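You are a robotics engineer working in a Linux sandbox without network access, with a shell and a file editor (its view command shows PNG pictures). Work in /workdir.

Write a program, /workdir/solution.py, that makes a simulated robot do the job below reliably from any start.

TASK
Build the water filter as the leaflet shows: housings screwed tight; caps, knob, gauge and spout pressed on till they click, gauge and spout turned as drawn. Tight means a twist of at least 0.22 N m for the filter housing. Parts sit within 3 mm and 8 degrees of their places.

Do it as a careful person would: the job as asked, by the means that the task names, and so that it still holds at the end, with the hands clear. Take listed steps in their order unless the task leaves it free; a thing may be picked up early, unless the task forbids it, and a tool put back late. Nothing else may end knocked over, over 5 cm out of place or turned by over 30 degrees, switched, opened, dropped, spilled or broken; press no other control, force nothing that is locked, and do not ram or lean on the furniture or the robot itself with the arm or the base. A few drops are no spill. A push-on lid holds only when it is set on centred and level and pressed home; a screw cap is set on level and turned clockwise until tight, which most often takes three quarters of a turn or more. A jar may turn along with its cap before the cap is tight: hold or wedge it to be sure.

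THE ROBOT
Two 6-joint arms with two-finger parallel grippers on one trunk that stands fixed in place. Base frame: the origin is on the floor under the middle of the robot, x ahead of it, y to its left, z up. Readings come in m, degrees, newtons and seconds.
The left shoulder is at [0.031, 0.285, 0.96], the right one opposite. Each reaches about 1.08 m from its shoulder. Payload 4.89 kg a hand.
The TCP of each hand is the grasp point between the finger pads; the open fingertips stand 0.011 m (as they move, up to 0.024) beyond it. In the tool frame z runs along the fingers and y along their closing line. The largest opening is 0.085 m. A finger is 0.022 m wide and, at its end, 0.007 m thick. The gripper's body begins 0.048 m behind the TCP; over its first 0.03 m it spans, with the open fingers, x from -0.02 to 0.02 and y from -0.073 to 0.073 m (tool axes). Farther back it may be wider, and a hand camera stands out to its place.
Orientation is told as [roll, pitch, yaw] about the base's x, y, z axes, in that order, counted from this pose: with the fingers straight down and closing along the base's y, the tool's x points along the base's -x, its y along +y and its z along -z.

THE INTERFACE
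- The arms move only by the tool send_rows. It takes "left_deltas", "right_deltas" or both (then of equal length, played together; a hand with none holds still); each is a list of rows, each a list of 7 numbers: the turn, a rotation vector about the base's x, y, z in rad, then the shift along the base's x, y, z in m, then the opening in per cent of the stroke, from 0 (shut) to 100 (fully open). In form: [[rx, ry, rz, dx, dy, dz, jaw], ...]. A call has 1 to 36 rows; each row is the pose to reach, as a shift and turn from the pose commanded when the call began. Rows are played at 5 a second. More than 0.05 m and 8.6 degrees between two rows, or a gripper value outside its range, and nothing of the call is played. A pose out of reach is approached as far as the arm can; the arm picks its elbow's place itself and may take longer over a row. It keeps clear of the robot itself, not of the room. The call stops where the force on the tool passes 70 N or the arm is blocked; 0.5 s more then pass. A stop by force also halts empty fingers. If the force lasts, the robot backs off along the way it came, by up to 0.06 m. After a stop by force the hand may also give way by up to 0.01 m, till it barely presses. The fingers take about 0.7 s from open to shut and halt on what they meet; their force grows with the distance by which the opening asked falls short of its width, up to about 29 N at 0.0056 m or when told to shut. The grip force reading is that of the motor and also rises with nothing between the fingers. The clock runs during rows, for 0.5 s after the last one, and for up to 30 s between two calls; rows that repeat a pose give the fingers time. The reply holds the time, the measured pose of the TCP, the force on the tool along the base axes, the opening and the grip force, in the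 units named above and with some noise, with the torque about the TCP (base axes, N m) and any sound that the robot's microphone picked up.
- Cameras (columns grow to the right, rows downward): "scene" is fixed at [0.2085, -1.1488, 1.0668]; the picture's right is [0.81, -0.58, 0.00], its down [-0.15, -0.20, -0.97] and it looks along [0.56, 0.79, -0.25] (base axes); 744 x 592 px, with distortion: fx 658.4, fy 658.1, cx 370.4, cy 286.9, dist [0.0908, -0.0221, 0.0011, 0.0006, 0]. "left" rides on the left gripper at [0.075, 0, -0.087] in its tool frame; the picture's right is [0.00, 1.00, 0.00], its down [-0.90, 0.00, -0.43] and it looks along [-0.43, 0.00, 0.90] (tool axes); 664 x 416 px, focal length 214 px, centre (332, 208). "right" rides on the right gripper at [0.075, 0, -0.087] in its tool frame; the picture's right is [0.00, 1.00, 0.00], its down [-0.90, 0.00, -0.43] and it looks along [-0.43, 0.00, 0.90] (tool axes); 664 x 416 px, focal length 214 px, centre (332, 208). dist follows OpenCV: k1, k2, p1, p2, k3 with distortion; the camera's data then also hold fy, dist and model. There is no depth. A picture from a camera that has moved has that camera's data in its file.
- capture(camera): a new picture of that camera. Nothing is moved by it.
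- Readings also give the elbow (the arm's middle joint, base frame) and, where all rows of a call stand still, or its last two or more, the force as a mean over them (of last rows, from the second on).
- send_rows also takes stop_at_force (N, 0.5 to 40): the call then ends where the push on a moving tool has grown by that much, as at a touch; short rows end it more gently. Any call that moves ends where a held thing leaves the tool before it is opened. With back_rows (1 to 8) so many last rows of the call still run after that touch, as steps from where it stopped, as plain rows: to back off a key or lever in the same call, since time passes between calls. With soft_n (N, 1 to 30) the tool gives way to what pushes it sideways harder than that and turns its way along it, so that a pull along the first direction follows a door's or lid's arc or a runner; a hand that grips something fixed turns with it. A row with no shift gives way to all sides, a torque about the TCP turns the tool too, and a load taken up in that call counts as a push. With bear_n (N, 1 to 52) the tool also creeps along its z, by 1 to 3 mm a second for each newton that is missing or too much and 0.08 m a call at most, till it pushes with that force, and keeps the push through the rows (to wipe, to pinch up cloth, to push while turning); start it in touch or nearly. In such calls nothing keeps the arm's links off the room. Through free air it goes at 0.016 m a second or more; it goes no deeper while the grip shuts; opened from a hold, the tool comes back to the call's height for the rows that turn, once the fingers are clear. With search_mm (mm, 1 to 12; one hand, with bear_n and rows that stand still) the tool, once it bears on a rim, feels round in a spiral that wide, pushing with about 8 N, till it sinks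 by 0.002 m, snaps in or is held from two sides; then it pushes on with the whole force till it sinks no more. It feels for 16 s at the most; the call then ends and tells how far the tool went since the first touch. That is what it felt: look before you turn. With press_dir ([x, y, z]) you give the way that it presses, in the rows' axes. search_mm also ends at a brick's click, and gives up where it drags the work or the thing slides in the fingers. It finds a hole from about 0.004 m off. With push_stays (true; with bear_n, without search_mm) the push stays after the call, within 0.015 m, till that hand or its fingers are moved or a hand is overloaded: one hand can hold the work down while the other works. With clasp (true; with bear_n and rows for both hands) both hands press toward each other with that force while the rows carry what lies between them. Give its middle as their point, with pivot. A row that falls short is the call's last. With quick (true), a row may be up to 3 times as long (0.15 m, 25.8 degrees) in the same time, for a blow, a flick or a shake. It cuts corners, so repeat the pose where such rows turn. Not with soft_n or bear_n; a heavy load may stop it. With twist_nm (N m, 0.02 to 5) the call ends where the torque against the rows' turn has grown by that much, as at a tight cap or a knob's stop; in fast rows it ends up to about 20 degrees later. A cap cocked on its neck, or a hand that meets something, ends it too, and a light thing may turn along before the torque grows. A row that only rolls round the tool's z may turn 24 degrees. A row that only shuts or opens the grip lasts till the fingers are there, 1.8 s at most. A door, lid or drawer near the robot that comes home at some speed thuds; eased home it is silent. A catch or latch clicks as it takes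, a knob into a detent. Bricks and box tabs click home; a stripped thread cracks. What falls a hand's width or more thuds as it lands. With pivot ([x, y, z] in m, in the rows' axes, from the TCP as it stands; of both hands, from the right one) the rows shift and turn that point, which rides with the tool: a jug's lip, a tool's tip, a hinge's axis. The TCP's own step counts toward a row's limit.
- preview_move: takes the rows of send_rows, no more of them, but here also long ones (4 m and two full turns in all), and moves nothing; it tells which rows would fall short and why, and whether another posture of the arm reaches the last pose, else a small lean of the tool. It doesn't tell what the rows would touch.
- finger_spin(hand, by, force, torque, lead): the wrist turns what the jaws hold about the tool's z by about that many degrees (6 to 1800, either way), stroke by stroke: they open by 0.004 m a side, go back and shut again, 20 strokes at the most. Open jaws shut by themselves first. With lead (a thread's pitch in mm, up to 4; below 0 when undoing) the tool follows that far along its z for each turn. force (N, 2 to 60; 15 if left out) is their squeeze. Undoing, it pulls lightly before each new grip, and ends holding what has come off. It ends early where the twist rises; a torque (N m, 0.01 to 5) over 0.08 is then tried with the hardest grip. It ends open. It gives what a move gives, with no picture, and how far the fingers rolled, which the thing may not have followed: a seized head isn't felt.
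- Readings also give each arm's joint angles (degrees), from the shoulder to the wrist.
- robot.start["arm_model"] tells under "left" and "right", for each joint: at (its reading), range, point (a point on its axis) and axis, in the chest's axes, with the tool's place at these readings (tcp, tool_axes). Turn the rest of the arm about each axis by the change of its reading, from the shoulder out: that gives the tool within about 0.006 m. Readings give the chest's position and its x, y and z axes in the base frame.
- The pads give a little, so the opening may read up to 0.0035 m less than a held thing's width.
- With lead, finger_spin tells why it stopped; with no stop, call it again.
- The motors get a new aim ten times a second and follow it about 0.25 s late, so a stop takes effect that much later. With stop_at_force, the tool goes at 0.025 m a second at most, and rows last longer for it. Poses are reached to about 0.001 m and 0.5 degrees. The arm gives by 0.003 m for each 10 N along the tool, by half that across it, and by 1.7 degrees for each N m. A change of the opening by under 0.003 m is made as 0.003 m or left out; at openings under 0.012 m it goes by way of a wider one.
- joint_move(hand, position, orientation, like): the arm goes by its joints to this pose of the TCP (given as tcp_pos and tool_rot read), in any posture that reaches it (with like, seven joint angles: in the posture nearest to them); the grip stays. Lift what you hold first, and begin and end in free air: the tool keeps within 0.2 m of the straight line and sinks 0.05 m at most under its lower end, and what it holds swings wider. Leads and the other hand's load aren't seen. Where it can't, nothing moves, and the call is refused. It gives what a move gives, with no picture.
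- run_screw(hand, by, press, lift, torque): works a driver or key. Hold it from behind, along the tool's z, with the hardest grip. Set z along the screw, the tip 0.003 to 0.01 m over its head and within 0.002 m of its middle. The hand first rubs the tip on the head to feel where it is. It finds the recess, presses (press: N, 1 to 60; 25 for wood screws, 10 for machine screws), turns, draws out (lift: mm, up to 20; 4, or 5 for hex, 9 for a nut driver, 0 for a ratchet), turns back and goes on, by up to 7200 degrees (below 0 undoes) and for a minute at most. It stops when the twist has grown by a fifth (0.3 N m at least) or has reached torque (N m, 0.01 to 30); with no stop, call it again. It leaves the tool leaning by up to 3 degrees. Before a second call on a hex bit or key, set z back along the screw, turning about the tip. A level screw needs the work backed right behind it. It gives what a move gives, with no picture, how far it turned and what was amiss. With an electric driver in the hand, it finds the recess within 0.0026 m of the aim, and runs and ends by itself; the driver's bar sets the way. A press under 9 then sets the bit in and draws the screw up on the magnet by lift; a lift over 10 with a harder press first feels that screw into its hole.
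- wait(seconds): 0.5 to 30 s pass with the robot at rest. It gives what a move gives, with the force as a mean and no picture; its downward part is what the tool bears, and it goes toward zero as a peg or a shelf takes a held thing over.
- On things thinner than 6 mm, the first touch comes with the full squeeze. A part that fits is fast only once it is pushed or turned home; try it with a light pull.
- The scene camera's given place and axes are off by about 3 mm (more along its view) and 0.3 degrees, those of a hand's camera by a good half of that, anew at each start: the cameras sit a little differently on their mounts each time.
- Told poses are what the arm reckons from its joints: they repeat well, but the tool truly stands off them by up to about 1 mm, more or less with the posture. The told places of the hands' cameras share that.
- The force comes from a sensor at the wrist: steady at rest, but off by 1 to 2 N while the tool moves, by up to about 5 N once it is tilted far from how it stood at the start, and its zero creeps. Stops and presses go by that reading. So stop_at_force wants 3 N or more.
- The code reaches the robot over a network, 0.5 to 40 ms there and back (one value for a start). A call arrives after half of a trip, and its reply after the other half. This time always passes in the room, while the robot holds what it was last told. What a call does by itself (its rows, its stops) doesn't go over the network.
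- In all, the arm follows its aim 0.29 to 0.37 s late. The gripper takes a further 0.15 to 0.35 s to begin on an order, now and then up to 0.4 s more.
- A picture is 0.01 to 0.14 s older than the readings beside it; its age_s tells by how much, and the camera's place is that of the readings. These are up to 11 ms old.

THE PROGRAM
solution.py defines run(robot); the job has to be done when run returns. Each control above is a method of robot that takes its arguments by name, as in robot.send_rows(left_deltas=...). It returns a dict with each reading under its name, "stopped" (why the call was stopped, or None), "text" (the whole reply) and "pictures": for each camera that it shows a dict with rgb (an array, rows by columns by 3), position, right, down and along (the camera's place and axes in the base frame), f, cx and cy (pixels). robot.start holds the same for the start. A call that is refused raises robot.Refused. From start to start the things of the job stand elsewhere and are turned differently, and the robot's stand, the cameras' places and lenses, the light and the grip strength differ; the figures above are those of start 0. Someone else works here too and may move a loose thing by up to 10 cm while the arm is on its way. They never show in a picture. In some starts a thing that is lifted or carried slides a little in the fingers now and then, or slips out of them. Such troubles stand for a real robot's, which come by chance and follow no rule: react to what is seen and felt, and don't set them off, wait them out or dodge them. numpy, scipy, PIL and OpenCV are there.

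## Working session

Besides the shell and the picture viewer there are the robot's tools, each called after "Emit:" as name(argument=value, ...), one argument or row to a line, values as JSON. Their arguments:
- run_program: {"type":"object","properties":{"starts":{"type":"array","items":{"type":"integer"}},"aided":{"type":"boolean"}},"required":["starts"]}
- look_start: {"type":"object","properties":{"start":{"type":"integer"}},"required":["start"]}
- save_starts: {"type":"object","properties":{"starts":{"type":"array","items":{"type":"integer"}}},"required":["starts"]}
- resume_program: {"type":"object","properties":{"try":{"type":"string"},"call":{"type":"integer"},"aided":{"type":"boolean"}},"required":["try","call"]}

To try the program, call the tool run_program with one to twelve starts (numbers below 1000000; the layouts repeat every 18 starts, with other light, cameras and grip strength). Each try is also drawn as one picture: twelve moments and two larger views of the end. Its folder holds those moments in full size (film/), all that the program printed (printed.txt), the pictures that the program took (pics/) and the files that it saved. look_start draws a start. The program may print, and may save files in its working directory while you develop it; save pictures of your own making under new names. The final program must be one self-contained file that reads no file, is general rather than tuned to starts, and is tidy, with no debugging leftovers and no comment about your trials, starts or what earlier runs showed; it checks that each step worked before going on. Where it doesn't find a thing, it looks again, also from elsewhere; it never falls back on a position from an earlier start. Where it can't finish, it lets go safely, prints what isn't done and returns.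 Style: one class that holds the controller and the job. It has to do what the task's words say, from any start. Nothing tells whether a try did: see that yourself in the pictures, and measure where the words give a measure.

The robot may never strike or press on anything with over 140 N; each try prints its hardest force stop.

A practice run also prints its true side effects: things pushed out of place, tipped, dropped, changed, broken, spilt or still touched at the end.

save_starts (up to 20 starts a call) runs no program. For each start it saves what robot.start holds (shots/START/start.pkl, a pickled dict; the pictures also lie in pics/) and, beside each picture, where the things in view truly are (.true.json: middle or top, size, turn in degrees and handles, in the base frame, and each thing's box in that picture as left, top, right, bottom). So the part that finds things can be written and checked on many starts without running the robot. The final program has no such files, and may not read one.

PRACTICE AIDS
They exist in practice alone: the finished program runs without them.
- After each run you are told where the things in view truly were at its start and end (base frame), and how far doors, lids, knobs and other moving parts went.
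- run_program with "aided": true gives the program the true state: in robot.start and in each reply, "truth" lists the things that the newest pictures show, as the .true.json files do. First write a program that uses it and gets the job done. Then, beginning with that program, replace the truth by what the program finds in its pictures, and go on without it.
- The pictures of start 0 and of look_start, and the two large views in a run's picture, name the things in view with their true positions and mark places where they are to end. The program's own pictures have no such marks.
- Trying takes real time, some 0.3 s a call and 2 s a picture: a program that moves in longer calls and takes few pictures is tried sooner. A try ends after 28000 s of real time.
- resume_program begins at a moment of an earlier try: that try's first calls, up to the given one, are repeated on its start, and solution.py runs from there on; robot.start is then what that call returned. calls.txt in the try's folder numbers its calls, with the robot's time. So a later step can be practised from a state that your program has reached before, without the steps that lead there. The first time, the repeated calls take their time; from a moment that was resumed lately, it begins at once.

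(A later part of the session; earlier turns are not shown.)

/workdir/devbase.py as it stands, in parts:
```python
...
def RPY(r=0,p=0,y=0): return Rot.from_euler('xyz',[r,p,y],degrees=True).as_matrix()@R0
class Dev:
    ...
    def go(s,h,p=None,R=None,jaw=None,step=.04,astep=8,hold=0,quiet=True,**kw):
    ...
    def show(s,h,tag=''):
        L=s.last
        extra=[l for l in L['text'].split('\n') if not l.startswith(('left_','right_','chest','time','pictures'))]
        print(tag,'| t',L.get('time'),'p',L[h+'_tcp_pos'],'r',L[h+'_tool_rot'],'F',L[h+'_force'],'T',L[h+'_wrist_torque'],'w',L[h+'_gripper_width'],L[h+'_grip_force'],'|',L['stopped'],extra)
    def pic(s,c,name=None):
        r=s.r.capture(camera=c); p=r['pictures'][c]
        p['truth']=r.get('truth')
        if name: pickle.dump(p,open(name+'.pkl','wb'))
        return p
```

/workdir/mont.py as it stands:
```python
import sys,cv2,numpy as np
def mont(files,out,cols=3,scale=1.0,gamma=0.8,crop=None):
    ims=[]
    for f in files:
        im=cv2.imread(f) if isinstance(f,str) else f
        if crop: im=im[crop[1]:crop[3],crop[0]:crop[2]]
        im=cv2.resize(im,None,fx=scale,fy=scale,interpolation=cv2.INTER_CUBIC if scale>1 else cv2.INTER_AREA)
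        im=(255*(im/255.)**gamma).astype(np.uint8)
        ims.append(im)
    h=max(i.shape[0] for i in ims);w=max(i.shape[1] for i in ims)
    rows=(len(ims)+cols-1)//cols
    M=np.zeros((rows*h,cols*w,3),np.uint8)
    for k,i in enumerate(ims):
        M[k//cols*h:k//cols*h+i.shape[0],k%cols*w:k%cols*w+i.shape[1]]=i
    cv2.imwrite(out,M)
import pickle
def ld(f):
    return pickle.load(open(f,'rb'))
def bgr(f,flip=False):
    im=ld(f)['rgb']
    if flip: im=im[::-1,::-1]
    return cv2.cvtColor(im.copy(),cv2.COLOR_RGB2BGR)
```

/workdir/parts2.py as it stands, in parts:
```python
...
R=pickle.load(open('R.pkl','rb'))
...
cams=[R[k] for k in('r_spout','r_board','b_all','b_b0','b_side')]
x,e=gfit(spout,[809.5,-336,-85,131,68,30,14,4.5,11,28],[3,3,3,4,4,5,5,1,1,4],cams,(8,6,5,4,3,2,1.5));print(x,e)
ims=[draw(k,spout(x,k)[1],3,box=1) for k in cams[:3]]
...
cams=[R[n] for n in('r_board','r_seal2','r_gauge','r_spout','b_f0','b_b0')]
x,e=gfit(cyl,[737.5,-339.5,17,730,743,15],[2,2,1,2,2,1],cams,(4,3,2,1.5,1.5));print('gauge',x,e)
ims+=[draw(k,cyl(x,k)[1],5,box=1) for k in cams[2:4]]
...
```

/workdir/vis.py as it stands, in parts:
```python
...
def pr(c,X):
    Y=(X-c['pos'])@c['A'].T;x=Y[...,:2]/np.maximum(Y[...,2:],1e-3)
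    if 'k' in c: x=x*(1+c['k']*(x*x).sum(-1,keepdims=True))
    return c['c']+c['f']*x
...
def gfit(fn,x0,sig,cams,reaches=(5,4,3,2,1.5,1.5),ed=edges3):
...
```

View /workdir/v/a.png

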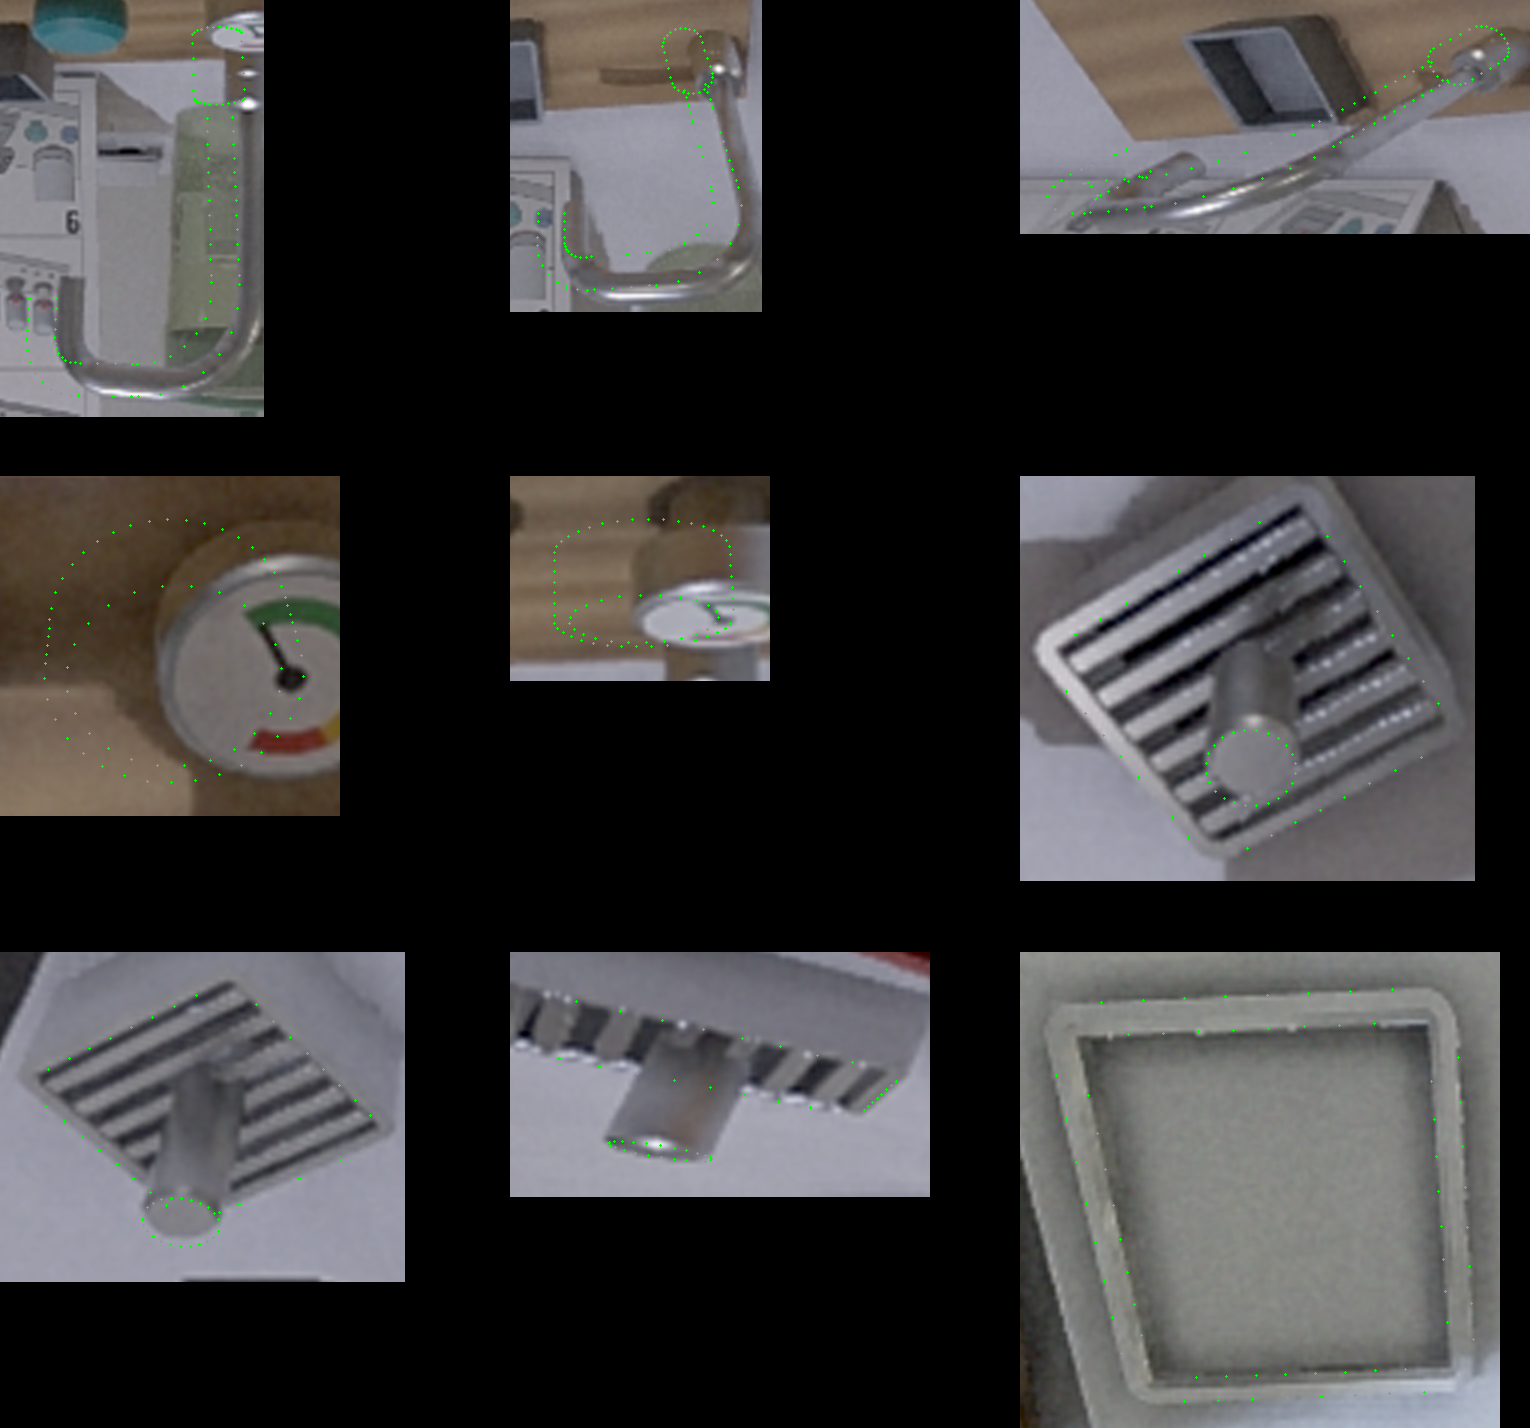

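```bash
cd /workdir; sed -i 's/\[809.5,-336,-85,131,68,30,14,4.5,11,28\]/[807.5,-318,-85,131,70,30,14,4.8,11,30]/; s/\[737.5,-339.5,17,730,743,15\]/[736.5,-322.5,17,730,743,15]/; /^# frame/,$d' parts2.py; cat >> parts2.py <<'E'
mont([i[:480,:520] for i in ims[:5]],'v/a.png',5,.7,1)
# dial colours
c=R['r_gauge']
x,e=gfit(cyl,[736.5,-322.5,17,730,743,15],[2,2,1,2,2,1],[R[n] for n in('r_board','r_seal2','r_gauge','r_spout','b_f0','b_b0')],(4,3,2,1.5,1.5))
for k in('r_gauge','b_b0'):
  c=R[k];out=[]
  for a in range(0,360,6):
    r=np.linspace(.0095,.0115,3);P=np.c_[x[0]/1000+r*np.cos(np.radians(a)),x[1]/1000+r*np.sin(np.radians(a)),np.full(3,x[4]/1000)]
    q=pr(c,P).astype(np.float32);v=cv2.remap(c['rgb'],q[None,:,0],q[None,:,1],cv2.INTER_LINEAR)[0].mean(0);out.append('%d:%d,%d,%d'%(a,*v))
  print(k,' '.join(out))
E
python3 parts2.py
```

```text
collar top [ 807.8  -316.58  749.85]
pipe top [ 811.36 -357.29  850.77]
down [ 814.15 -389.19  829.59]
tip [ 814.16 -389.22  815.8 ]
pipe [ 808.18 -320.92  813.35]
[ 809.9  -317.61  -81.51  132.45   73.46   35.74   16.89    5.28   12.04   28.84] 0.5760937427717344
gauge [ 736.8  -324.29   16.6   730.69  743.04   15.92] 0.4428596016127949
tray [ 818.68 -433.33    4.94   27.19   23.9   740.49] 0.2538666504019193
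grid [ 733.24 -635.93 -147.03   21.78  726.7     5.74  744.92] 0.48749832569629736
r_gauge 0:51,14,11 6:50,13,10 12:51,14,12 18:53,16,13 24:51,17,8 30:63,40,17 36:65,46,15 42:64,46,13 48:65,47,14 54:64,46,12 60:65,45,12 66:65,47,16 72:50,44,17 78:24,32,13 84:20,34,18 90:19,34,18 96:20,35,18 102:20,35,18 108:20,35,18 114:19,35,18 120:20,36,20 126:21,36,20 132:22,37,20 138:20,36,19 144:21,36,20 150:22,36,21 156:22,37,21 162:23,36,21 168:22,37,21 174:23,38,22 180:23,37,21 186:21,35,19 192:21,37,20 198:18,32,16 204:20,34,18 210:21,33,19 216:44,48,39 222:71,66,65 228:71,65,63 234:69,63,62 240:68,61,60 246:69,62,61 252:69,63,60 258:68,61,59 264:67,61,58 270:66,61,59 276:66,60,58 282:66,60,59 288:66,59,59 294:64,58,57 300:65,60,58 306:66,60,59 312:68,61,60 318:66,60,59 324:67,61,60 330:71,62,60 336:52,29,27 342:46,13,11 348:48,13,10 354:50,14,10
b_b0 0:55,23,25 6:57,24,26 12:58,25,28 18:56,26,27 24:59,33,28 30:70,51,36 36:70,55,35 42:68,53,34 48:69,54,34 54:70,56,36 60:70,56,38 66:72,59,42 72:57,55,42 78:43,50,42 84:40,50,44 90:41,50,44 96:43,51,46 102:42,50,45 108:45,53,48 114:43,52,46 120:44,52,48 126:41,52,45 132:43,52,47 138:41,51,44 144:42,51,44 150:40,50,42 156:38,48,42 162:38,48,42 168:35,47,39 174:34,45,37 180:33,44,35 186:30,43,33 192:29,43,31 198:26,41,29 204:24,39,28 210:22,37,25 216:28,36,28 222:67,66,63 228:72,67,65 234:73,67,67 240:71,66,66 246:71,65,65 252:70,65,63 258:71,65,65 264:69,64,64 270:70,64,63 276:70,64,63 282:71,65,64 288:70,65,64 294:72,66,65 300:72,66,66 306:71,66,65 312:71,66,66 318:71,66,65 324:71,65,64 330:75,62,61 336:52,24,25 342:55,21,23 348:56,23,25 354:57,24,26
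```

View /workdir/v/a.png

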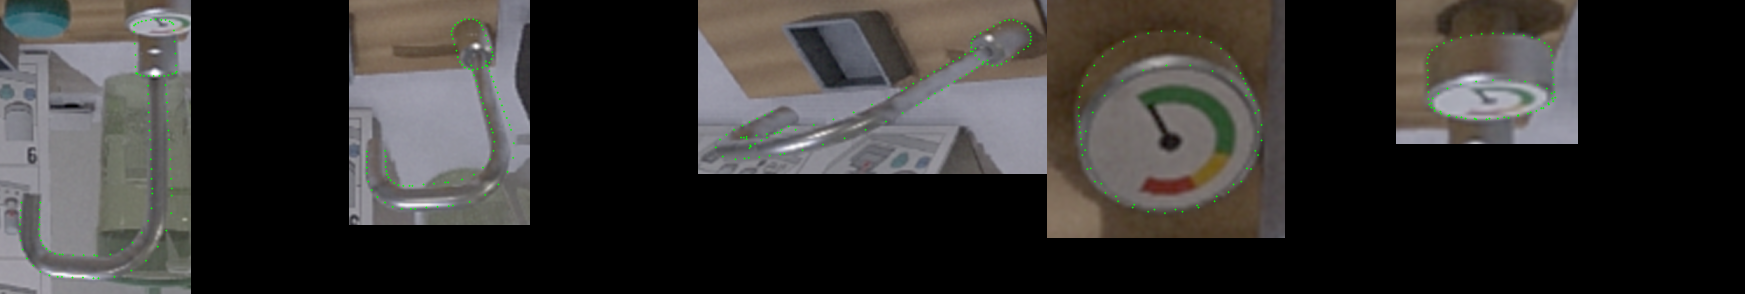

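```bash
cd /workdir; python3 - <<'E'
s=open('devbase.py').read()
s=s.replace("        print(tag,'| t'","        extra=[e for e in extra if 'joints allow' not in e]\n        s.log(tag,'| t'")
s=s.replace("    def pic(","""    def log(s,*a):
        with open('log.txt','a') as f: print(*a,file=f)
    def tr(s,name,near=None):
        T=[t for t in s.last.get('truth',[]) if name in t['name']]
        if near is not None: T=sorted(T,key=lambda t:np.linalg.norm(np.array(t['centre'][:2])-near[:2]))[:1]
        s.log('   truth',[(t['name'],t['centre'],t['size'],t['yaw'],t['tilt']) for t in T])
    def pic(""")
s+='''
def tipd(w): return .011+.0572*(np.sqrt(1-(-.103+w/.1144)**2)-.767)
def J(w): return w/.085*100
def BASE(u,v,z,pose=(.7675,-.0910,-92.67)):
    a=np.radians(pose[2]);return np.array([pose[0]+u*np.cos(a)-v*np.sin(a),pose[1]+u*np.sin(a)+v*np.cos(a),z])
'''
open('devbase.py','w').write(s)
E
cat > e1.py <<'E'
def run(robot):
    d=Dev(robot);h='right'
    d.go('left',[.5,.4,1.0],RPY())
    d.go(h,[.63,-.15,.78],RPY())
    for w in(.085,.055,.033,.022,.0):
        d.go(h,[.63,-.15,.745],jaw=J(w),hold=4)
        d.go(h,[.63,-.15,.715],stop_at_force=4,step=.002,quiet=False)
        d.log(w,'pred',.71+tipd(w))
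    d.go(h,[.63,-.15,.80],jaw=J(.07))
    S=[.674,-.4354]
    d.go(h,[*S,.80],RPY(0,0,5));d.go(h,[*S,.7245+tipd(.055)],hold=1,quiet=False);d.pic(h,'s0')
    for w in(.058,.054,.050,.046):
        d.go(h,jaw=J(w),hold=4,quiet=False);d.pic(h,'s%d'%(w*1000));d.tr('seal',np.array(S))
    d.go(h,jaw=J(.07),hold=4,quiet=False);d.tr('seal',np.array(S))
    d.go(h,jaw=J(.054),hold=4,quiet=False)
    d.go(h,[*S,.80],quiet=False);d.pic(h,'up');d.tr('seal',np.array(S))
    P=BASE(.024,.028,.80)
    d.go(h,P,RPY(0,0,-2.7),hold=1,quiet=False);d.pic(h,'over');d.tr('seal',P)
    P[2]=.757+tipd(.055);d.go(h,P,hold=1,quiet=False);d.pic(h,'over2');d.tr('seal',P)
    P[2]=.7395+tipd(.055);d.go(h,P,step=.002,stop_at_force=4,quiet=False);d.pic(h,'on');d.tr('seal',P)
    d.go(h,jaw=J(.07),hold=4,quiet=False)
    P[2]=.8;d.go(h,P);d.pic(h,'after');d.tr('seal',P)
E
cat devbase.py e1.py > solution.py
```

```text
(no output)
```

Emit:
run_program(
  starts=[0],
  aided=true,
)

```text
start 0: the program ran to its end; ended at 53 s after 37 calls; force stops 0; side effects: none; picture: runs/006_start0/film.png
truly, at the start (base frame, m): water filter base middle [0.767, -0.091, 0.736], turned -93.0 degrees; seal ring middle [0.681, -0.522, 0.728], turned 5.0 degrees; sediment cartridge middle [0.695, 0.246, 0.764], turned -179.0 degrees; centring ring middle [0.626, 0.331, 0.724], turned -179.0 degrees; seal ring middle [0.674, -0.436, 0.728], turned 5.0 degrees; carbon cartridge middle [0.697, 0.16, 0.764], turned -179.0 degrees; centring ring middle [0.627, 0.245, 0.724], turned -179.0 degrees; seal ring middle [0.667, -0.35, 0.728], turned 5.0 degrees; mineral cartridge middle [0.694, 0.332, 0.764], turned -179.0 degrees; centring ring middle [0.629, 0.159, 0.724], turned -179.0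 degrees; drip tray middle [0.818, -0.434, 0.73], turned 5.0 degrees; drip grid middle [0.732, -0.636, 0.727], turned -147.0 degrees; filter housing middle [0.774, 0.333, 0.771], turned -179.0 degrees; drain cap middle [0.746, -0.435, 0.727], turned 5.0 degrees; filter housing middle [0.775, 0.247, 0.771], turned -179.0 degrees; drain cap middle [0.647, -0.594, 0.719], turned -175.0 degrees
truly, at the end (base frame, m): water filter base middle [0.767, -0.091, 0.736], turned -93.0 degrees; seal ring middle [0.681, -0.522, 0.728], turned 5.0 degrees; sediment cartridge middle [0.695, 0.246, 0.764], turned -179.0 degrees; centring ring middle [0.626, 0.331, 0.724], turned -179.0 degrees; seal ring middle [0.674, -0.436, 0.728], turned 5.0 degrees; carbon cartridge middle [0.697, 0.16, 0.764], turned -179.0 degrees; centring ring middle [0.627, 0.245, 0.724], turned -179.0 degrees; seal ring middle [0.667, -0.35, 0.728], turned 5.0 degrees; mineral cartridge middle [0.694, 0.332, 0.764], turned -179.0 degrees; centring ring middle [0.629, 0.159, 0.724], turned -179.0 degrees; drip tray middle [0.818, -0.434, 0.73], turned 5.0 degrees; drip grid middle [0.732, -0.636, 0.727], turned -147.0 degrees; filter housing middle [0.774, 0.333, 0.771], turned -179.0 degrees; drain cap middle [0.746, -0.435, 0.727], turned 5.0 degrees; filter housing middle [0.775, 0.247, 0.771], turned -179.0 degrees; drain cap middle [0.647, -0.594, 0.719], turned -175.0 degrees
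```

```bash
cd /workdir; D=$(ls -d runs/* | tail -1); cat $D/log.txt | cut -c1-330; python3 -c "
from mont import *
mont([bgr('$D/'+n+'.pkl') for n in ('s58','s54','s50','s46','up','over2','on','after')],'v/a.png',4,2.,.6,crop=(222,130,442,310))
"
```

```text
go [ 0.63  -0.15   0.715] {'stop_at_force': 4} | t 9.8 p [0.6299, -0.1495, 0.7215] r [0.0, -0.1, 0.0] F [0.7, 0.5, 0.6] T [-0.09, 0.08, 0.03] w 0.0851 0.2 | stopped in row 15 (right hand): the force on the tool changed by as much as was asked; the commanded pose now lies on the row's line, as far along as the tool got ["stopped 
0.085 pred 0.721078311591964
go [ 0.63  -0.15   0.715] {'stop_at_force': 4} | t 14.1 p [0.6302, -0.1498, 0.7305] r [0.0, -0.3, 0.0] F [0.2, 0.4, 0.2] T [-0.05, 0.01, 0.02] w 0.0551 0.2 | stopped in row 10 (right hand): the force on the tool changed by as much as was asked; the commanded pose now lies on the row's line, as far along as the tool got ["stopped
0.055 pred 0.730089067591448
go [ 0.63  -0.15   0.715] {'stop_at_force': 4} | t 18.0 p [0.6301, -0.1505, 0.7336] r [0.0, -0.3, 0.0] F [0.1, 0.4, 1.0] T [-0.07, 0.03, 0.01] w 0.0333 0.0 | stopped in row 8 (right hand): the force on the tool changed by as much as was asked; the commanded pose now lies on the row's line, as far along as the tool got ["stopped 
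0.033 pred 0.7333352671766405
go [ 0.63  -0.15   0.715] {'stop_at_force': 4} | t 21.8 p [0.6299, -0.1497, 0.7346] r [0.0, -0.3, 0.0] F [0.7, 0.5, 0.5] T [-0.06, 0.08, 0.02] w 0.0218 0.1 | stopped in row 8 (right hand): the force on the tool changed by as much as was asked; the commanded pose now lies on the row's line, as far along as the tool got ["stopped 
0.022 pred 0.7340990336263359
go [ 0.63  -0.15   0.715] {'stop_at_force': 4} | t 25.7 p [0.6299, -0.1498, 0.7344] r [0.0, -0.2, 0.0] F [0.4, 0.8, 0.7] T [-0.12, 0.03, 0.05] w 0.0 22.2 | stopped in row 8 (right hand): the force on the tool changed by as much as was asked; the commanded pose now lies on the row's line, as far along as the tool got ["stopped in
0.0 pred 0.7340233735639475
go [ 0.674  -0.4354  0.7446] {} | t 30.5 p [0.6744, -0.4362, 0.7448] r [0.0, 0.0, 5.1] F [0.5, 0.7, 0.1] T [-0.09, 0.04, 0.02] w 0.0707 0.1 | None []
go [ 0.674  -0.4354  0.7446] {} | t 32.5 p [0.6744, -0.4362, 0.7448] r [0.0, 0.0, 5.1] F [0.8, 0.5, 0.0] T [-0.07, 0.08, 0.03] w 0.0577 0.0 | None []
   truth [('seal ring', [0.674, -0.436, 0.728], [0.055, 0.055, 0.005], 5.0, 0)]
go [ 0.674  -0.4354  0.7446] {} | t 34.2 p [0.6744, -0.4363, 0.7448] r [0.0, 0.0, 5.1] F [0.7, 0.3, -0.3] T [-0.04, 0.06, 0.03] w 0.054 0.3 | None []
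   truth [('seal ring', [0.674, -0.436, 0.729], [0.055, 0.055, 0.005], 5.0, 2)]
go [ 0.674  -0.4354  0.7446] {} | t 36.2 p [0.6744, -0.4362, 0.7448] r [0.0, 0.0, 5.1] F [0.1, 0.5, 0.1] T [-0.04, 0.01, 0.02] w 0.0507 0.2 | None []
   truth [('seal ring', [0.674, -0.436, 0.729], [0.055, 0.055, 0.005], 5.0, 0)]
go [ 0.674  -0.4354  0.7446] {} | t 38.3 p [0.6743, -0.4361, 0.7451] r [0.0, 0.0, 5.1] F [0.3, 0.5, -0.2] T [-0.06, 0.0, 0.02] w 0.0474 0.1 | None []
   truth [('seal ring', [0.674, -0.436, 0.729], [0.055, 0.055, 0.005], 5.0, 0)]
go [ 0.674  -0.4354  0.7446] {} | t 40.5 p [0.6743, -0.4361, 0.7451] r [0.0, 0.0, 5.1] F [0.0, 0.4, -0.1] T [-0.04, -0.02, 0.02] w 0.0699 0.0 | None []
   truth [('seal ring', [0.674, -0.436, 0.728], [0.055, 0.055, 0.005], 5.0, 0)]
go [ 0.674  -0.4354  0.7446] {} | t 42.6 p [0.6743, -0.4362, 0.7451] r [0.0, 0.0, 5.1] F [-0.1, 0.3, -0.2] T [-0.02, -0.04, 0.01] w 0.0544 0.8 | None []
go [ 0.674  -0.4354  0.8   ] {} | t 43.7 p [0.6742, -0.4359, 0.7996] r [-0.1, -0.1, 5.1] F [0.2, 0.3, -0.8] T [-0.05, 0.01, -0.02] w 0.054 0.1 | None []
   truth [('seal ring', [0.674, -0.436, 0.728], [0.055, 0.055, 0.005], 5.0, 0)]
go [ 0.7944 -0.1163  0.8   ] {} | t 46.4 p [0.7945, -0.1166, 0.7999] r [0.2, 0.2, -2.7] F [-0.3, -0.2, -0.5] T [0.04, -0.05, 0.01] w 0.054 0.0 | None []
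   truth [('seal ring', [0.667, -0.35, 0.728], [0.055, 0.055, 0.005], 5.0, 0)]
go [ 0.7944 -0.1163  0.7771] {} | t 47.6 p [0.7945, -0.1165, 0.7764] r [0.1, 0.3, -2.7] F [0.3, 0.4, -0.1] T [-0.03, 0.06, 0.02] w 0.054 0.0 | None []
   truth [('seal ring', [0.667, -0.35, 0.728], [0.055, 0.055, 0.005], 5.0, 0)]
go [ 0.7944 -0.1163  0.7596] {'stop_at_force': 4} | t 50.1 p [0.7944, -0.1164, 0.7601] r [0.1, 0.2, -2.6] F [0.5, 0.3, 0.2] T [-0.04, 0.06, 0.01] w 0.054 0.1 | None []
   truth [('seal ring', [0.667, -0.35, 0.728], [0.055, 0.055, 0.005], 5.0, 0)]
go [ 0.7944 -0.1164  0.7601] {} | t 52.5 p [0.7943, -0.1164, 0.7601] r [0.1, 0.2, -2.6] F [0.0, 0.5, 0.3] T [-0.05, 0.0, 0.01] w 0.0699 0.0 | None []
   truth [('seal ring', [0.667, -0.35, 0.728], [0.055, 0.055, 0.005], 5.0, 0)]
```

View /workdir/v/a.png

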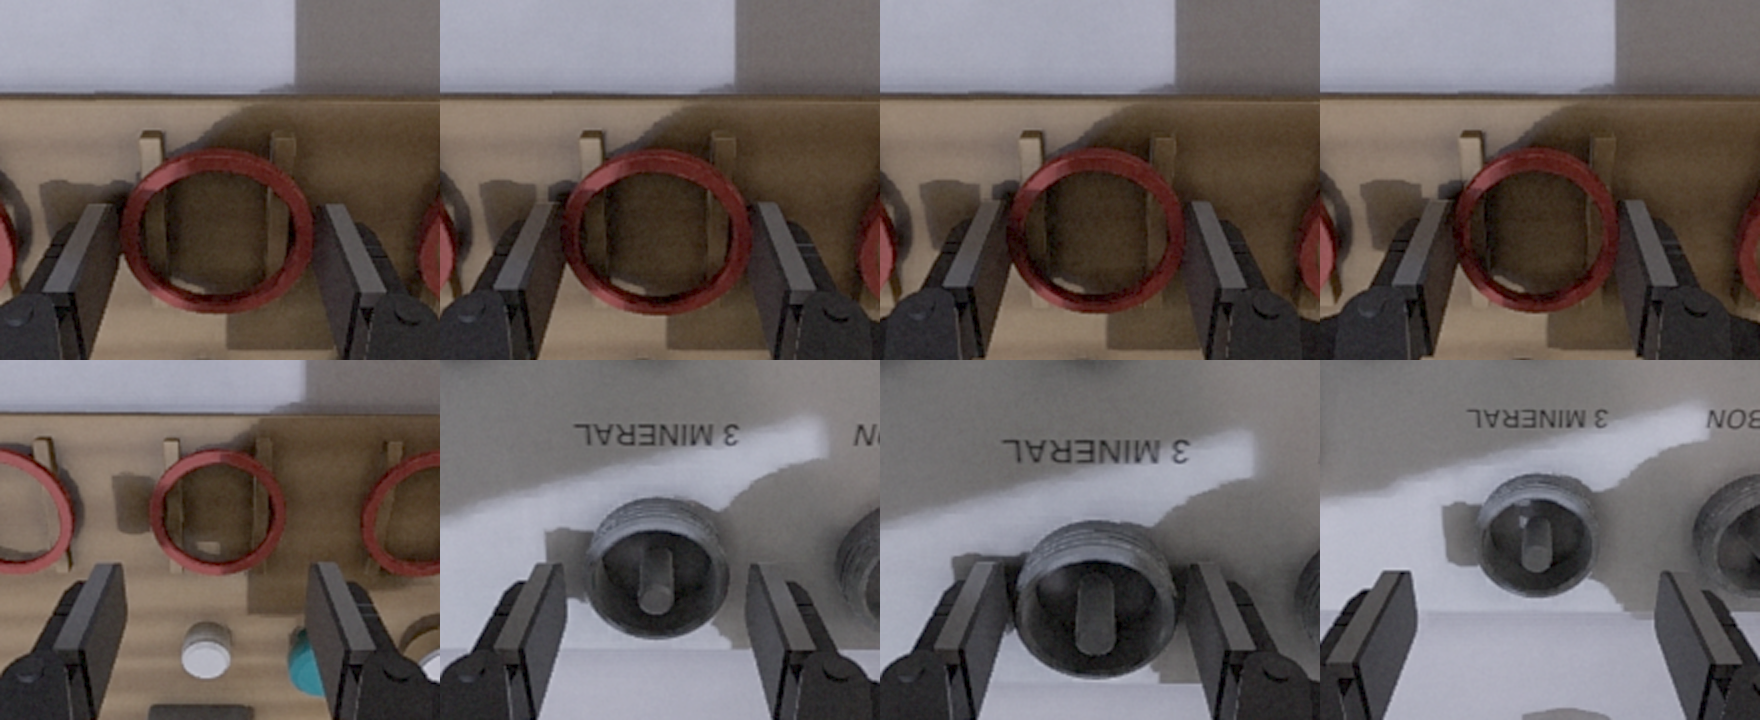

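```bash
cd /workdir; sed -i "s/'|',L\['stopped'\],extra)/'|',(L['stopped'] or '')[:60],[e[-200:] for e in extra if not e.startswith('stopped in row')])/; s/def tipd(w): return .011+/def tipd(w): return .0113+/" devbase.py; cat > e1.py <<'E'
def run(robot):
    d=Dev(robot);h='right'
    d.go('left',[.5,.4,1.0],RPY())
    a=np.radians(5)
    for i,(w,u) in enumerate(((.0525,-.140),(.051,-.058),(.049,.024))):
        S=np.array([.674,-.4354])+(1-i)*.0863*np.array([-np.sin(a),np.cos(a)])
        d.log('=====',w)
        d.go(h,[*S,.80],RPY(0,0,5),jaw=J(.066));d.go(h,[*S,.7245+tipd(.053)],hold=1)
        d.go(h,jaw=J(w),hold=4,quiet=False)
        d.go(h,[*S,.80],quiet=False);d.pic(h,'up%d'%i);d.tr('seal',np.array(S))
        P=BASE(u,.028,.80)
        d.go(h,P,RPY(0,0,-2.7),hold=1);d.log(P)
        P[2]=.757+tipd(.053);d.go(h,P,hold=1,quiet=False);d.pic(h,'over%d'%i);d.tr('seal',P)
        P[2]=.7395+tipd(.053);d.go(h,P,step=.002,stop_at_force=4,quiet=False);d.pic(h,'on%d'%i);d.tr('seal',P)
        d.go(h,jaw=J(.066),hold=4,quiet=False)
        P[2]=.79;d.go(h,P);d.pic(h,'after%d'%i);d.tr('seal',P)
E
cat devbase.py e1.py > solution.py
```

```text
(no output)
```

Emit:
run_program(
  starts=[0],
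  aided=true,
)

```text
start 0: the program ran to its end; ended at 55 s after 40 calls; force stops 0; side effects: none; picture: runs/007_start0/film.png
truly, at the start (base frame, m): water filter base middle [0.767, -0.091, 0.736], turned -93.0 degrees; seal ring middle [0.681, -0.522, 0.728], turned 5.0 degrees; sediment cartridge middle [0.695, 0.246, 0.764], turned -179.0 degrees; centring ring middle [0.626, 0.331, 0.724], turned -179.0 degrees; seal ring middle [0.674, -0.436, 0.728], turned 5.0 degrees; carbon cartridge middle [0.697, 0.16, 0.764], turned -179.0 degrees; centring ring middle [0.627, 0.245, 0.724], turned -179.0 degrees; seal ring middle [0.667, -0.35, 0.728], turned 5.0 degrees; mineral cartridge middle [0.694, 0.332, 0.764], turned -179.0 degrees; centring ring middle [0.629, 0.159, 0.724], turned -179.0 degrees; drip tray middle [0.818, -0.434, 0.73], turned 5.0 degrees; drip grid middle [0.732, -0.636, 0.727], turned -147.0 degrees; filter housing middle [0.774, 0.333, 0.771], turned -179.0 degrees; drain cap middle [0.746, -0.435, 0.727], turned 5.0 degrees; filter housing middle [0.775, 0.247, 0.771], turned -179.0 degrees; drain cap middle [0.647, -0.594, 0.719], turned -175.0 degrees
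truly, at the end (base frame, m): water filter base middle [0.767, -0.091, 0.736], turned -93.0 degrees; seal ring middle [0.681, -0.521, 0.728], turned 5.0 degrees; sediment cartridge middle [0.695, 0.246, 0.764], turned -179.0 degrees; centring ring middle [0.626, 0.331, 0.724], turned -179.0 degrees; seal ring middle [0.673, -0.434, 0.728], turned 6.0 degrees; carbon cartridge middle [0.697, 0.16, 0.764], turned -179.0 degrees; centring ring middle [0.627, 0.245, 0.724], turned -179.0 degrees; seal ring middle [0.667, -0.349, 0.728], turned 5.0 degrees; mineral cartridge middle [0.694, 0.332, 0.764], turned -179.0 degrees; centring ring middle [0.629, 0.159, 0.724], turned -179.0 degrees; drip tray middle [0.818, -0.434, 0.73], turned 5.0 degrees; drip grid middle [0.732, -0.636, 0.727], turned -147.0 degrees; filter housing middle [0.774, 0.333, 0.771], turned -179.0 degrees; drain cap middle [0.746, -0.435, 0.727], turned 5.0 degrees; filter housing middle [0.775, 0.247, 0.771], turned -179.0 degrees; drain cap middle [0.647, -0.594, 0.719], turned -175.0 degrees
```

```bash
cd /workdir; D=$(ls -d runs/* | tail -1); cat $D/log.txt | cut -c1-250; python3 -c "
from mont import *
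mont([bgr('$D/'+n+str(i)+'.pkl') for i in range(3) for n in ('up','over','on','after')],'v/a.png',4,2.,.6,crop=(242,150,422,290))
"
```

```text
===== 0.0525
go [ 0.6665 -0.3494  0.7453] {} | t 7.9 p [0.6665, -0.3491, 0.7453] r [-0.3, -0.1, 4.8] F [0.9, 0.4, 0.0] T [-0.07, 0.12, 0.02] w 0.0529 0.7 |  []
go [ 0.6665 -0.3494  0.8   ] {} | t 9.0 p [0.6663, -0.3484, 0.8001] r [-0.1, -0.1, 4.8] F [0.3, 0.5, -0.9] T [-0.07, 0.03, 0.01] w 0.0522 0.1 |  []
   truth [('seal ring', [0.667, -0.349, 0.728], [0.055, 0.055, 0.005], 5.0, 0)]
[0.80199128 0.04754368 0.8       ]
go [0.802  0.0475 0.7778] {} | t 13.2 p [0.8021, 0.0481, 0.7778] r [-0.1, -0.2, -2.7] F [0.2, 0.3, -0.1] T [-0.06, 0.02, 0.03] w 0.0522 0.0 |  []
   truth [('seal ring', [0.667, -0.349, 0.728], [0.055, 0.055, 0.005], 5.0, 0)]
go [0.802  0.0475 0.7603] {'stop_at_force': 4} | t 15.8 p [0.8018, 0.0479, 0.7597] r [-0.1, -0.2, -2.7] F [0.5, -0.2, -0.2] T [0.04, 0.05, 0.03] w 0.0522 0.0 |  []
   truth [('seal ring', [0.667, -0.349, 0.728], [0.055, 0.055, 0.005], 5.0, 0)]
go [0.8018 0.0479 0.7597] {} | t 17.9 p [0.8018, 0.0479, 0.7597] r [-0.1, -0.2, -2.7] F [0.5, -0.2, -0.2] T [0.04, 0.06, 0.03] w 0.0659 0.0 |  []
   truth [('seal ring', [0.667, -0.349, 0.728], [0.055, 0.055, 0.005], 5.0, 0)]
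===== 0.051
go [ 0.674  -0.4354  0.7453] {} | t 25.6 p [0.6741, -0.4354, 0.7459] r [0.0, 0.3, 5.0] F [0.7, 0.3, 0.1] T [-0.05, 0.09, 0.01] w 0.0522 0.4 |  []
go [ 0.674  -0.4354  0.8   ] {} | t 26.8 p [0.674, -0.4352, 0.8004] r [0.0, 0.3, 5.0] F [0.0, 1.0, -0.8] T [-0.13, 0.0, -0.01] w 0.0511 0.1 |  []
   truth [('seal ring', [0.673, -0.434, 0.728], [0.055, 0.055, 0.005], 6.0, 0)]
[ 0.79817144 -0.0343673   0.8       ]
go [ 0.7982 -0.0344  0.7778] {} | t 31.0 p [0.7987, -0.0346, 0.778] r [0.2, 0.2, -2.7] F [0.3, 0.6, 0.2] T [-0.07, 0.03, 0.02] w 0.0511 0.0 |  []
   truth [('seal ring', [0.667, -0.349, 0.728], [0.055, 0.055, 0.005], 5.0, 0)]
go [ 0.7982 -0.0344  0.7603] {'stop_at_force': 4} | t 33.6 p [0.7983, -0.0345, 0.7605] r [0.2, 0.2, -2.7] F [-0.1, 0.2, -0.3] T [-0.01, -0.02, -0.01] w 0.0511 0.1 |  []
   truth [('seal ring', [0.667, -0.349, 0.728], [0.055, 0.055, 0.005], 5.0, 0)]
go [ 0.7983 -0.0345  0.7605] {} | t 35.7 p [0.7983, -0.0345, 0.7608] r [0.2, 0.2, -2.7] F [0.0, 0.3, 0.0] T [-0.03, 0.0, 0.0] w 0.0659 0.0 |  []
   truth [('seal ring', [0.667, -0.349, 0.728], [0.055, 0.055, 0.005], 5.0, 0)]
===== 0.049
go [ 0.6815 -0.5214  0.7453] {} | t 43.8 p [0.6816, -0.5211, 0.7454] r [-0.1, -0.1, 4.9] F [0.4, 0.8, -0.3] T [-0.09, 0.04, 0.04] w 0.0496 1.4 |  []
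go [ 0.6815 -0.5214  0.8   ] {} | t 44.9 p [0.6821, -0.5208, 0.8008] r [-0.1, -0.2, 4.9] F [-0.1, 0.4, -1.0] T [-0.03, -0.02, -0.02] w 0.0492 0.1 |  []
   truth [('seal ring', [0.681, -0.521, 0.728], [0.055, 0.055, 0.005], 5.0, 0)]
[ 0.7943516  -0.11627828  0.8       ]
go [ 0.7944 -0.1163  0.7778] {} | t 49.1 p [0.7946, -0.1161, 0.7782] r [0.0, -0.1, -2.6] F [0.5, 0.1, 0.2] T [-0.01, 0.04, 0.02] w 0.0492 0.1 |  []
   truth [('seal ring', [0.667, -0.349, 0.728], [0.055, 0.055, 0.005], 5.0, 0)]
go [ 0.7944 -0.1163  0.7603] {'stop_at_force': 4} | t 51.7 p [0.7947, -0.116, 0.7607] r [0.0, -0.1, -2.6] F [0.4, 0.6, -0.1] T [-0.1, 0.05, 0.0] w 0.0492 0.0 |  []
   truth [('seal ring', [0.667, -0.349, 0.728], [0.055, 0.055, 0.005], 5.0, 0)]
go [ 0.7947 -0.116   0.7607] {} | t 54.2 p [0.7946, -0.116, 0.7607] r [0.0, -0.1, -2.6] F [-0.1, 0.7, 0.0] T [-0.1, -0.01, 0.02] w 0.0659 0.1 |  []
   truth [('seal ring', [0.667, -0.349, 0.728], [0.055, 0.055, 0.005], 5.0, 0)]
```

View /workdir/v/a.png

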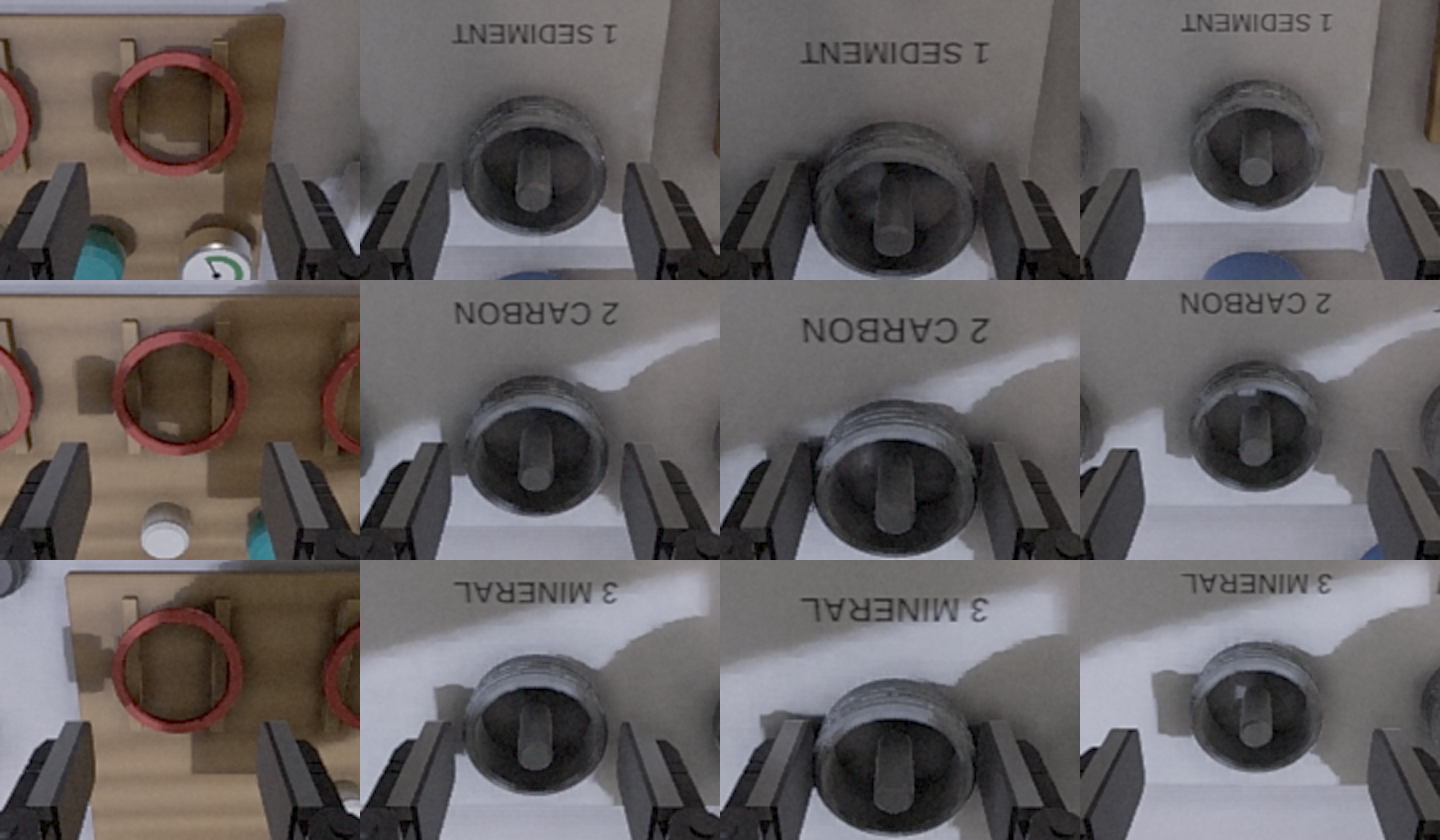

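```bash
cd /workdir; cat > e1.py <<'E'
def run(robot):
    d=Dev(robot);h='right'
    d.go('left',[.5,.4,1.0],RPY())
    a=np.radians(5);Y=np.array([-np.sin(a),np.cos(a)]);X=np.array([np.cos(a),np.sin(a)])
    for i,w in enumerate((.051,.044)):
        S=np.array([.674,-.4354])+(1-i)*.0863*Y
        d.log('=====',w)
        d.go(h,[*S,.80],RPY(0,0,5),jaw=J(.066));d.go(h,[*S,.7205+tipd(.05)],hold=1)
        d.go(h,jaw=J(w),hold=4,quiet=False)
        for k in range(2):
            d.go(h,d.p[h]+[0,0,.005],step=.001,quiet=False);d.pic(h,'up%d%d'%(i,k));d.tr('seal',S)
        robot.wait(seconds=3);d.go(h,d.p[h]+[0,0,.02],step=.004,quiet=False);d.pic(h,'up%d2'%i);d.tr('seal',S)
        d.go(h,d.p[h]-[0,0,.03],step=.004);d.go(h,jaw=J(.066),hold=4);d.go(h,[*S,.80])
    S=np.array([.674,-.4354])-.0863*Y;G=S-.0245*X
    d.go(h,[*G,.80],RPY(0,0,95),jaw=J(.016));d.go(h,[*G,.728+tipd(.005)],hold=1)
    d.go(h,jaw=0,hold=4,quiet=False);d.pic(h,'up20');d.tr('seal',S)
    d.go(h,d.p[h]+[0,0,.04],step=.01,quiet=False);d.pic(h,'up21');d.tr('seal',S)
    P=BASE(.024,.028-.0245,.80)
    d.go(h,P,RPY(0,0,87.3),hold=1);d.tr('seal',P);d.log(BASE(.024,.028,0))
    P[2]=.76+tipd(.005);d.go(h,P,hold=1,quiet=False);d.pic(h,'up22');d.tr('seal',P)
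    P[2]=.745+tipd(.005);d.go(h,P,step=.002,stop_at_force=3,quiet=False);d.pic(h,'up30');d.tr('seal',P)
    d.go(h,jaw=J(.014),hold=4,quiet=False);d.pic(h,'up31');d.tr('seal',P)
    P[2]=.80;d.go(h,P);d.pic(h,'up32');d.tr('seal',P)
E
cat devbase.py e1.py > solution.py
```

```text
(no output)
```

Emit:
run_program(
  starts=[0],
  aided=true,
)

```text
start 0: the program ran to its end; ended at 63 s after 42 calls; force stops 0; side effects: none; picture: runs/008_start0/film.png
truly, at the start (base frame, m): water filter base middle [0.767, -0.091, 0.736], turned -93.0 degrees; seal ring middle [0.681, -0.522, 0.728], turned 5.0 degrees; sediment cartridge middle [0.695, 0.246, 0.764], turned -179.0 degrees; centring ring middle [0.626, 0.331, 0.724], turned -179.0 degrees; seal ring middle [0.674, -0.436, 0.728], turned 5.0 degrees; carbon cartridge middle [0.697, 0.16, 0.764], turned -179.0 degrees; centring ring middle [0.627, 0.245, 0.724], turned -179.0 degrees; seal ring middle [0.667, -0.35, 0.728], turned 5.0 degrees; mineral cartridge middle [0.694, 0.332, 0.764], turned -179.0 degrees; centring ring middle [0.629, 0.159, 0.724], turned -179.0 degrees; drip tray middle [0.818, -0.434, 0.73], turned 5.0 degrees; drip grid middle [0.732, -0.636, 0.727], turned -147.0 degrees; filter housing middle [0.774, 0.333, 0.771], turned -179.0 degrees; drain cap middle [0.746, -0.435, 0.727], turned 5.0 degrees; filter housing middle [0.775, 0.247, 0.771], turned -179.0 degrees; drain cap middle [0.647, -0.594, 0.719], turned -175.0 degrees
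truly, at the end (base frame, m): water filter base middle [0.767, -0.091, 0.736], turned -93.0 degrees; seal ring middle [0.793, -0.118, 0.74], turned -1.0 degrees; sediment cartridge middle [0.695, 0.246, 0.764], turned -179.0 degrees; centring ring middle [0.626, 0.331, 0.724], turned -179.0 degrees; seal ring middle [0.675, -0.435, 0.728], turned 5.0 degrees; carbon cartridge middle [0.697, 0.16, 0.764], turned -179.0 degrees; centring ring middle [0.627, 0.245, 0.724], turned -179.0 degrees; seal ring middle [0.667, -0.349, 0.728], turned 4.0 degrees; mineral cartridge middle [0.694, 0.332, 0.764], turned -179.0 degrees; centring ring middle [0.629, 0.159, 0.724], turned -179.0 degrees; drip tray middle [0.818, -0.433, 0.73], turned 5.0 degrees; drip grid middle [0.732, -0.636, 0.727], turned -147.0 degrees; filter housing middle [0.774, 0.333, 0.771], turned -179.0 degrees; drain cap middle [0.746, -0.434, 0.727], turned 5.0 degrees; filter housing middle [0.775, 0.247, 0.771], turned -179.0 degrees; drain cap middle [0.647, -0.594, 0.719], turned -175.0 degrees
```

```bash
cd /workdir; D=$(ls -d runs/* | tail -1); cat $D/log.txt | cut -c1-250; python3 -c "
from mont import *
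mont([bgr('$D/up%d%d.pkl'%(i,k)) for i in range(4) for k in range(3)],'v/a.png',6,1.5,.6,crop=(232,150,432,300))
"
```

```text
===== 0.051
go [ 0.6665 -0.3494  0.7418] {} | t 8.9 p [0.6666, -0.3491, 0.7419] r [0.0, -0.1, 4.9] F [0.4, 0.4, -0.3] T [-0.05, 0.07, 0.02] w 0.0514 1.1 |  []
go [ 0.6665 -0.3494  0.7468] {} | t 10.8 p [0.6663, -0.349, 0.7469] r [0.0, -0.1, 4.9] F [0.8, 0.3, -0.3] T [-0.05, 0.1, -0.01] w 0.0514 1.1 |  []
   truth [('seal ring', [0.666, -0.349, 0.728], [0.055, 0.055, 0.005], 5.0, 0)]
go [ 0.6665 -0.3494  0.7518] {} | t 12.7 p [0.6664, -0.3493, 0.7517] r [0.0, -0.1, 4.9] F [0.5, 0.7, -0.2] T [-0.08, 0.05, 0.01] w 0.0511 0.3 |  []
   truth [('seal ring', [0.666, -0.349, 0.728], [0.055, 0.055, 0.005], 5.0, 0)]
go [ 0.6665 -0.3494  0.7718] {} | t 18.2 p [0.6662, -0.3491, 0.772] r [0.0, -0.1, 4.9] F [0.6, 0.3, -1.2] T [-0.06, 0.08, -0.02] w 0.0511 0.0 |  []
   truth [('seal ring', [0.666, -0.349, 0.728], [0.055, 0.055, 0.005], 5.0, 0)]
===== 0.044
go [ 0.674  -0.4354  0.7418] {} | t 29.4 p [0.6742, -0.4352, 0.7416] r [0.0, 0.0, 4.9] F [0.1, 0.5, 0.6] T [-0.06, 0.03, 0.03] w 0.0444 0.4 |  []
go [ 0.674  -0.4354  0.7468] {} | t 31.3 p [0.6742, -0.4352, 0.7467] r [0.0, -0.1, 4.9] F [0.4, 1.1, 0.4] T [-0.04, 0.08, 0.0] w 0.0444 1.0 |  []
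   truth [('seal ring', [0.674, -0.435, 0.729], [0.055, 0.055, 0.005], 5.0, 0)]
go [ 0.674  -0.4354  0.7518] {} | t 33.3 p [0.6742, -0.435, 0.7518] r [0.0, -0.1, 4.9] F [0.3, 0.2, 0.5] T [-0.06, 0.08, 0.0] w 0.044 0.4 |  []
   truth [('seal ring', [0.674, -0.435, 0.729], [0.055, 0.055, 0.005], 5.0, 0)]
go [ 0.674  -0.4354  0.7718] {} | t 38.8 p [0.6744, -0.435, 0.7715] r [0.0, 0.0, 4.9] F [0.0, 0.2, -1.0] T [-0.02, -0.01, -0.02] w 0.0437 0.0 |  []
   truth [('seal ring', [0.674, -0.435, 0.728], [0.055, 0.055, 0.005], 5.0, 0)]
go [ 0.6571 -0.5235  0.7525] {} | t 52.8 p [0.6568, -0.5233, 0.7526] r [0.1, -0.1, 94.9] F [0.7, 0.0, 0.0] T [0.01, 0.09, 0.02] w 0.0067 29.1 |  []
   truth [('seal ring', [0.68, -0.521, 0.729], [0.055, 0.055, 0.005], 5.0, 2)]
go [ 0.6571 -0.5235  0.7925] {} | t 54.5 p [0.6573, -0.5236, 0.7926] r [0.1, -0.1, 94.9] F [0.8, 0.3, -0.6] T [-0.04, 0.12, -0.01] w 0.0067 28.6 |  []
   truth [('seal ring', [0.681, -0.521, 0.769], [0.055, 0.055, 0.005], 5.0, 2)]
   truth [('seal ring', [0.794, -0.115, 0.777], [0.055, 0.055, 0.005], -3.0, 2)]
[ 0.7943516  -0.11627828  0.        ]
go [ 0.7699 -0.1151  0.7845] {} | t 58.8 p [0.77, -0.1146, 0.7846] r [0.0, -0.1, 87.4] F [-0.1, 0.7, -0.4] T [-0.08, -0.04, 0.03] w 0.0067 28.8 |  []
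   truth [('seal ring', [0.794, -0.116, 0.761], [0.055, 0.055, 0.005], -3.0, 2)]
go [ 0.7699 -0.1151  0.7695] {'stop_at_force': 3} | t 60.5 p [0.77, -0.1144, 0.7788] r [0.0, -0.2, 87.4] F [0.0, 0.5, 1.0] T [-0.06, -0.01, 0.03] w 0.0067 28.6 | stopped in row 6 (right hand): the force on the tool changed []
   truth [('seal ring', [0.794, -0.116, 0.755], [0.055, 0.055, 0.005], -3.0, 2)]
go [ 0.77   -0.1144  0.7788] {} | t 62.5 p [0.7699, -0.1144, 0.7788] r [0.0, -0.2, 87.4] F [0.6, 0.6, 0.2] T [-0.09, 0.08, 0.02] w 0.0141 0.1 |  []
   truth [('seal ring', [0.793, -0.118, 0.74], [0.055, 0.055, 0.005], -1.0, 0)]
   truth [('seal ring', [0.793, -0.118, 0.74], [0.055, 0.055, 0.005], -1.0, 0)]
```

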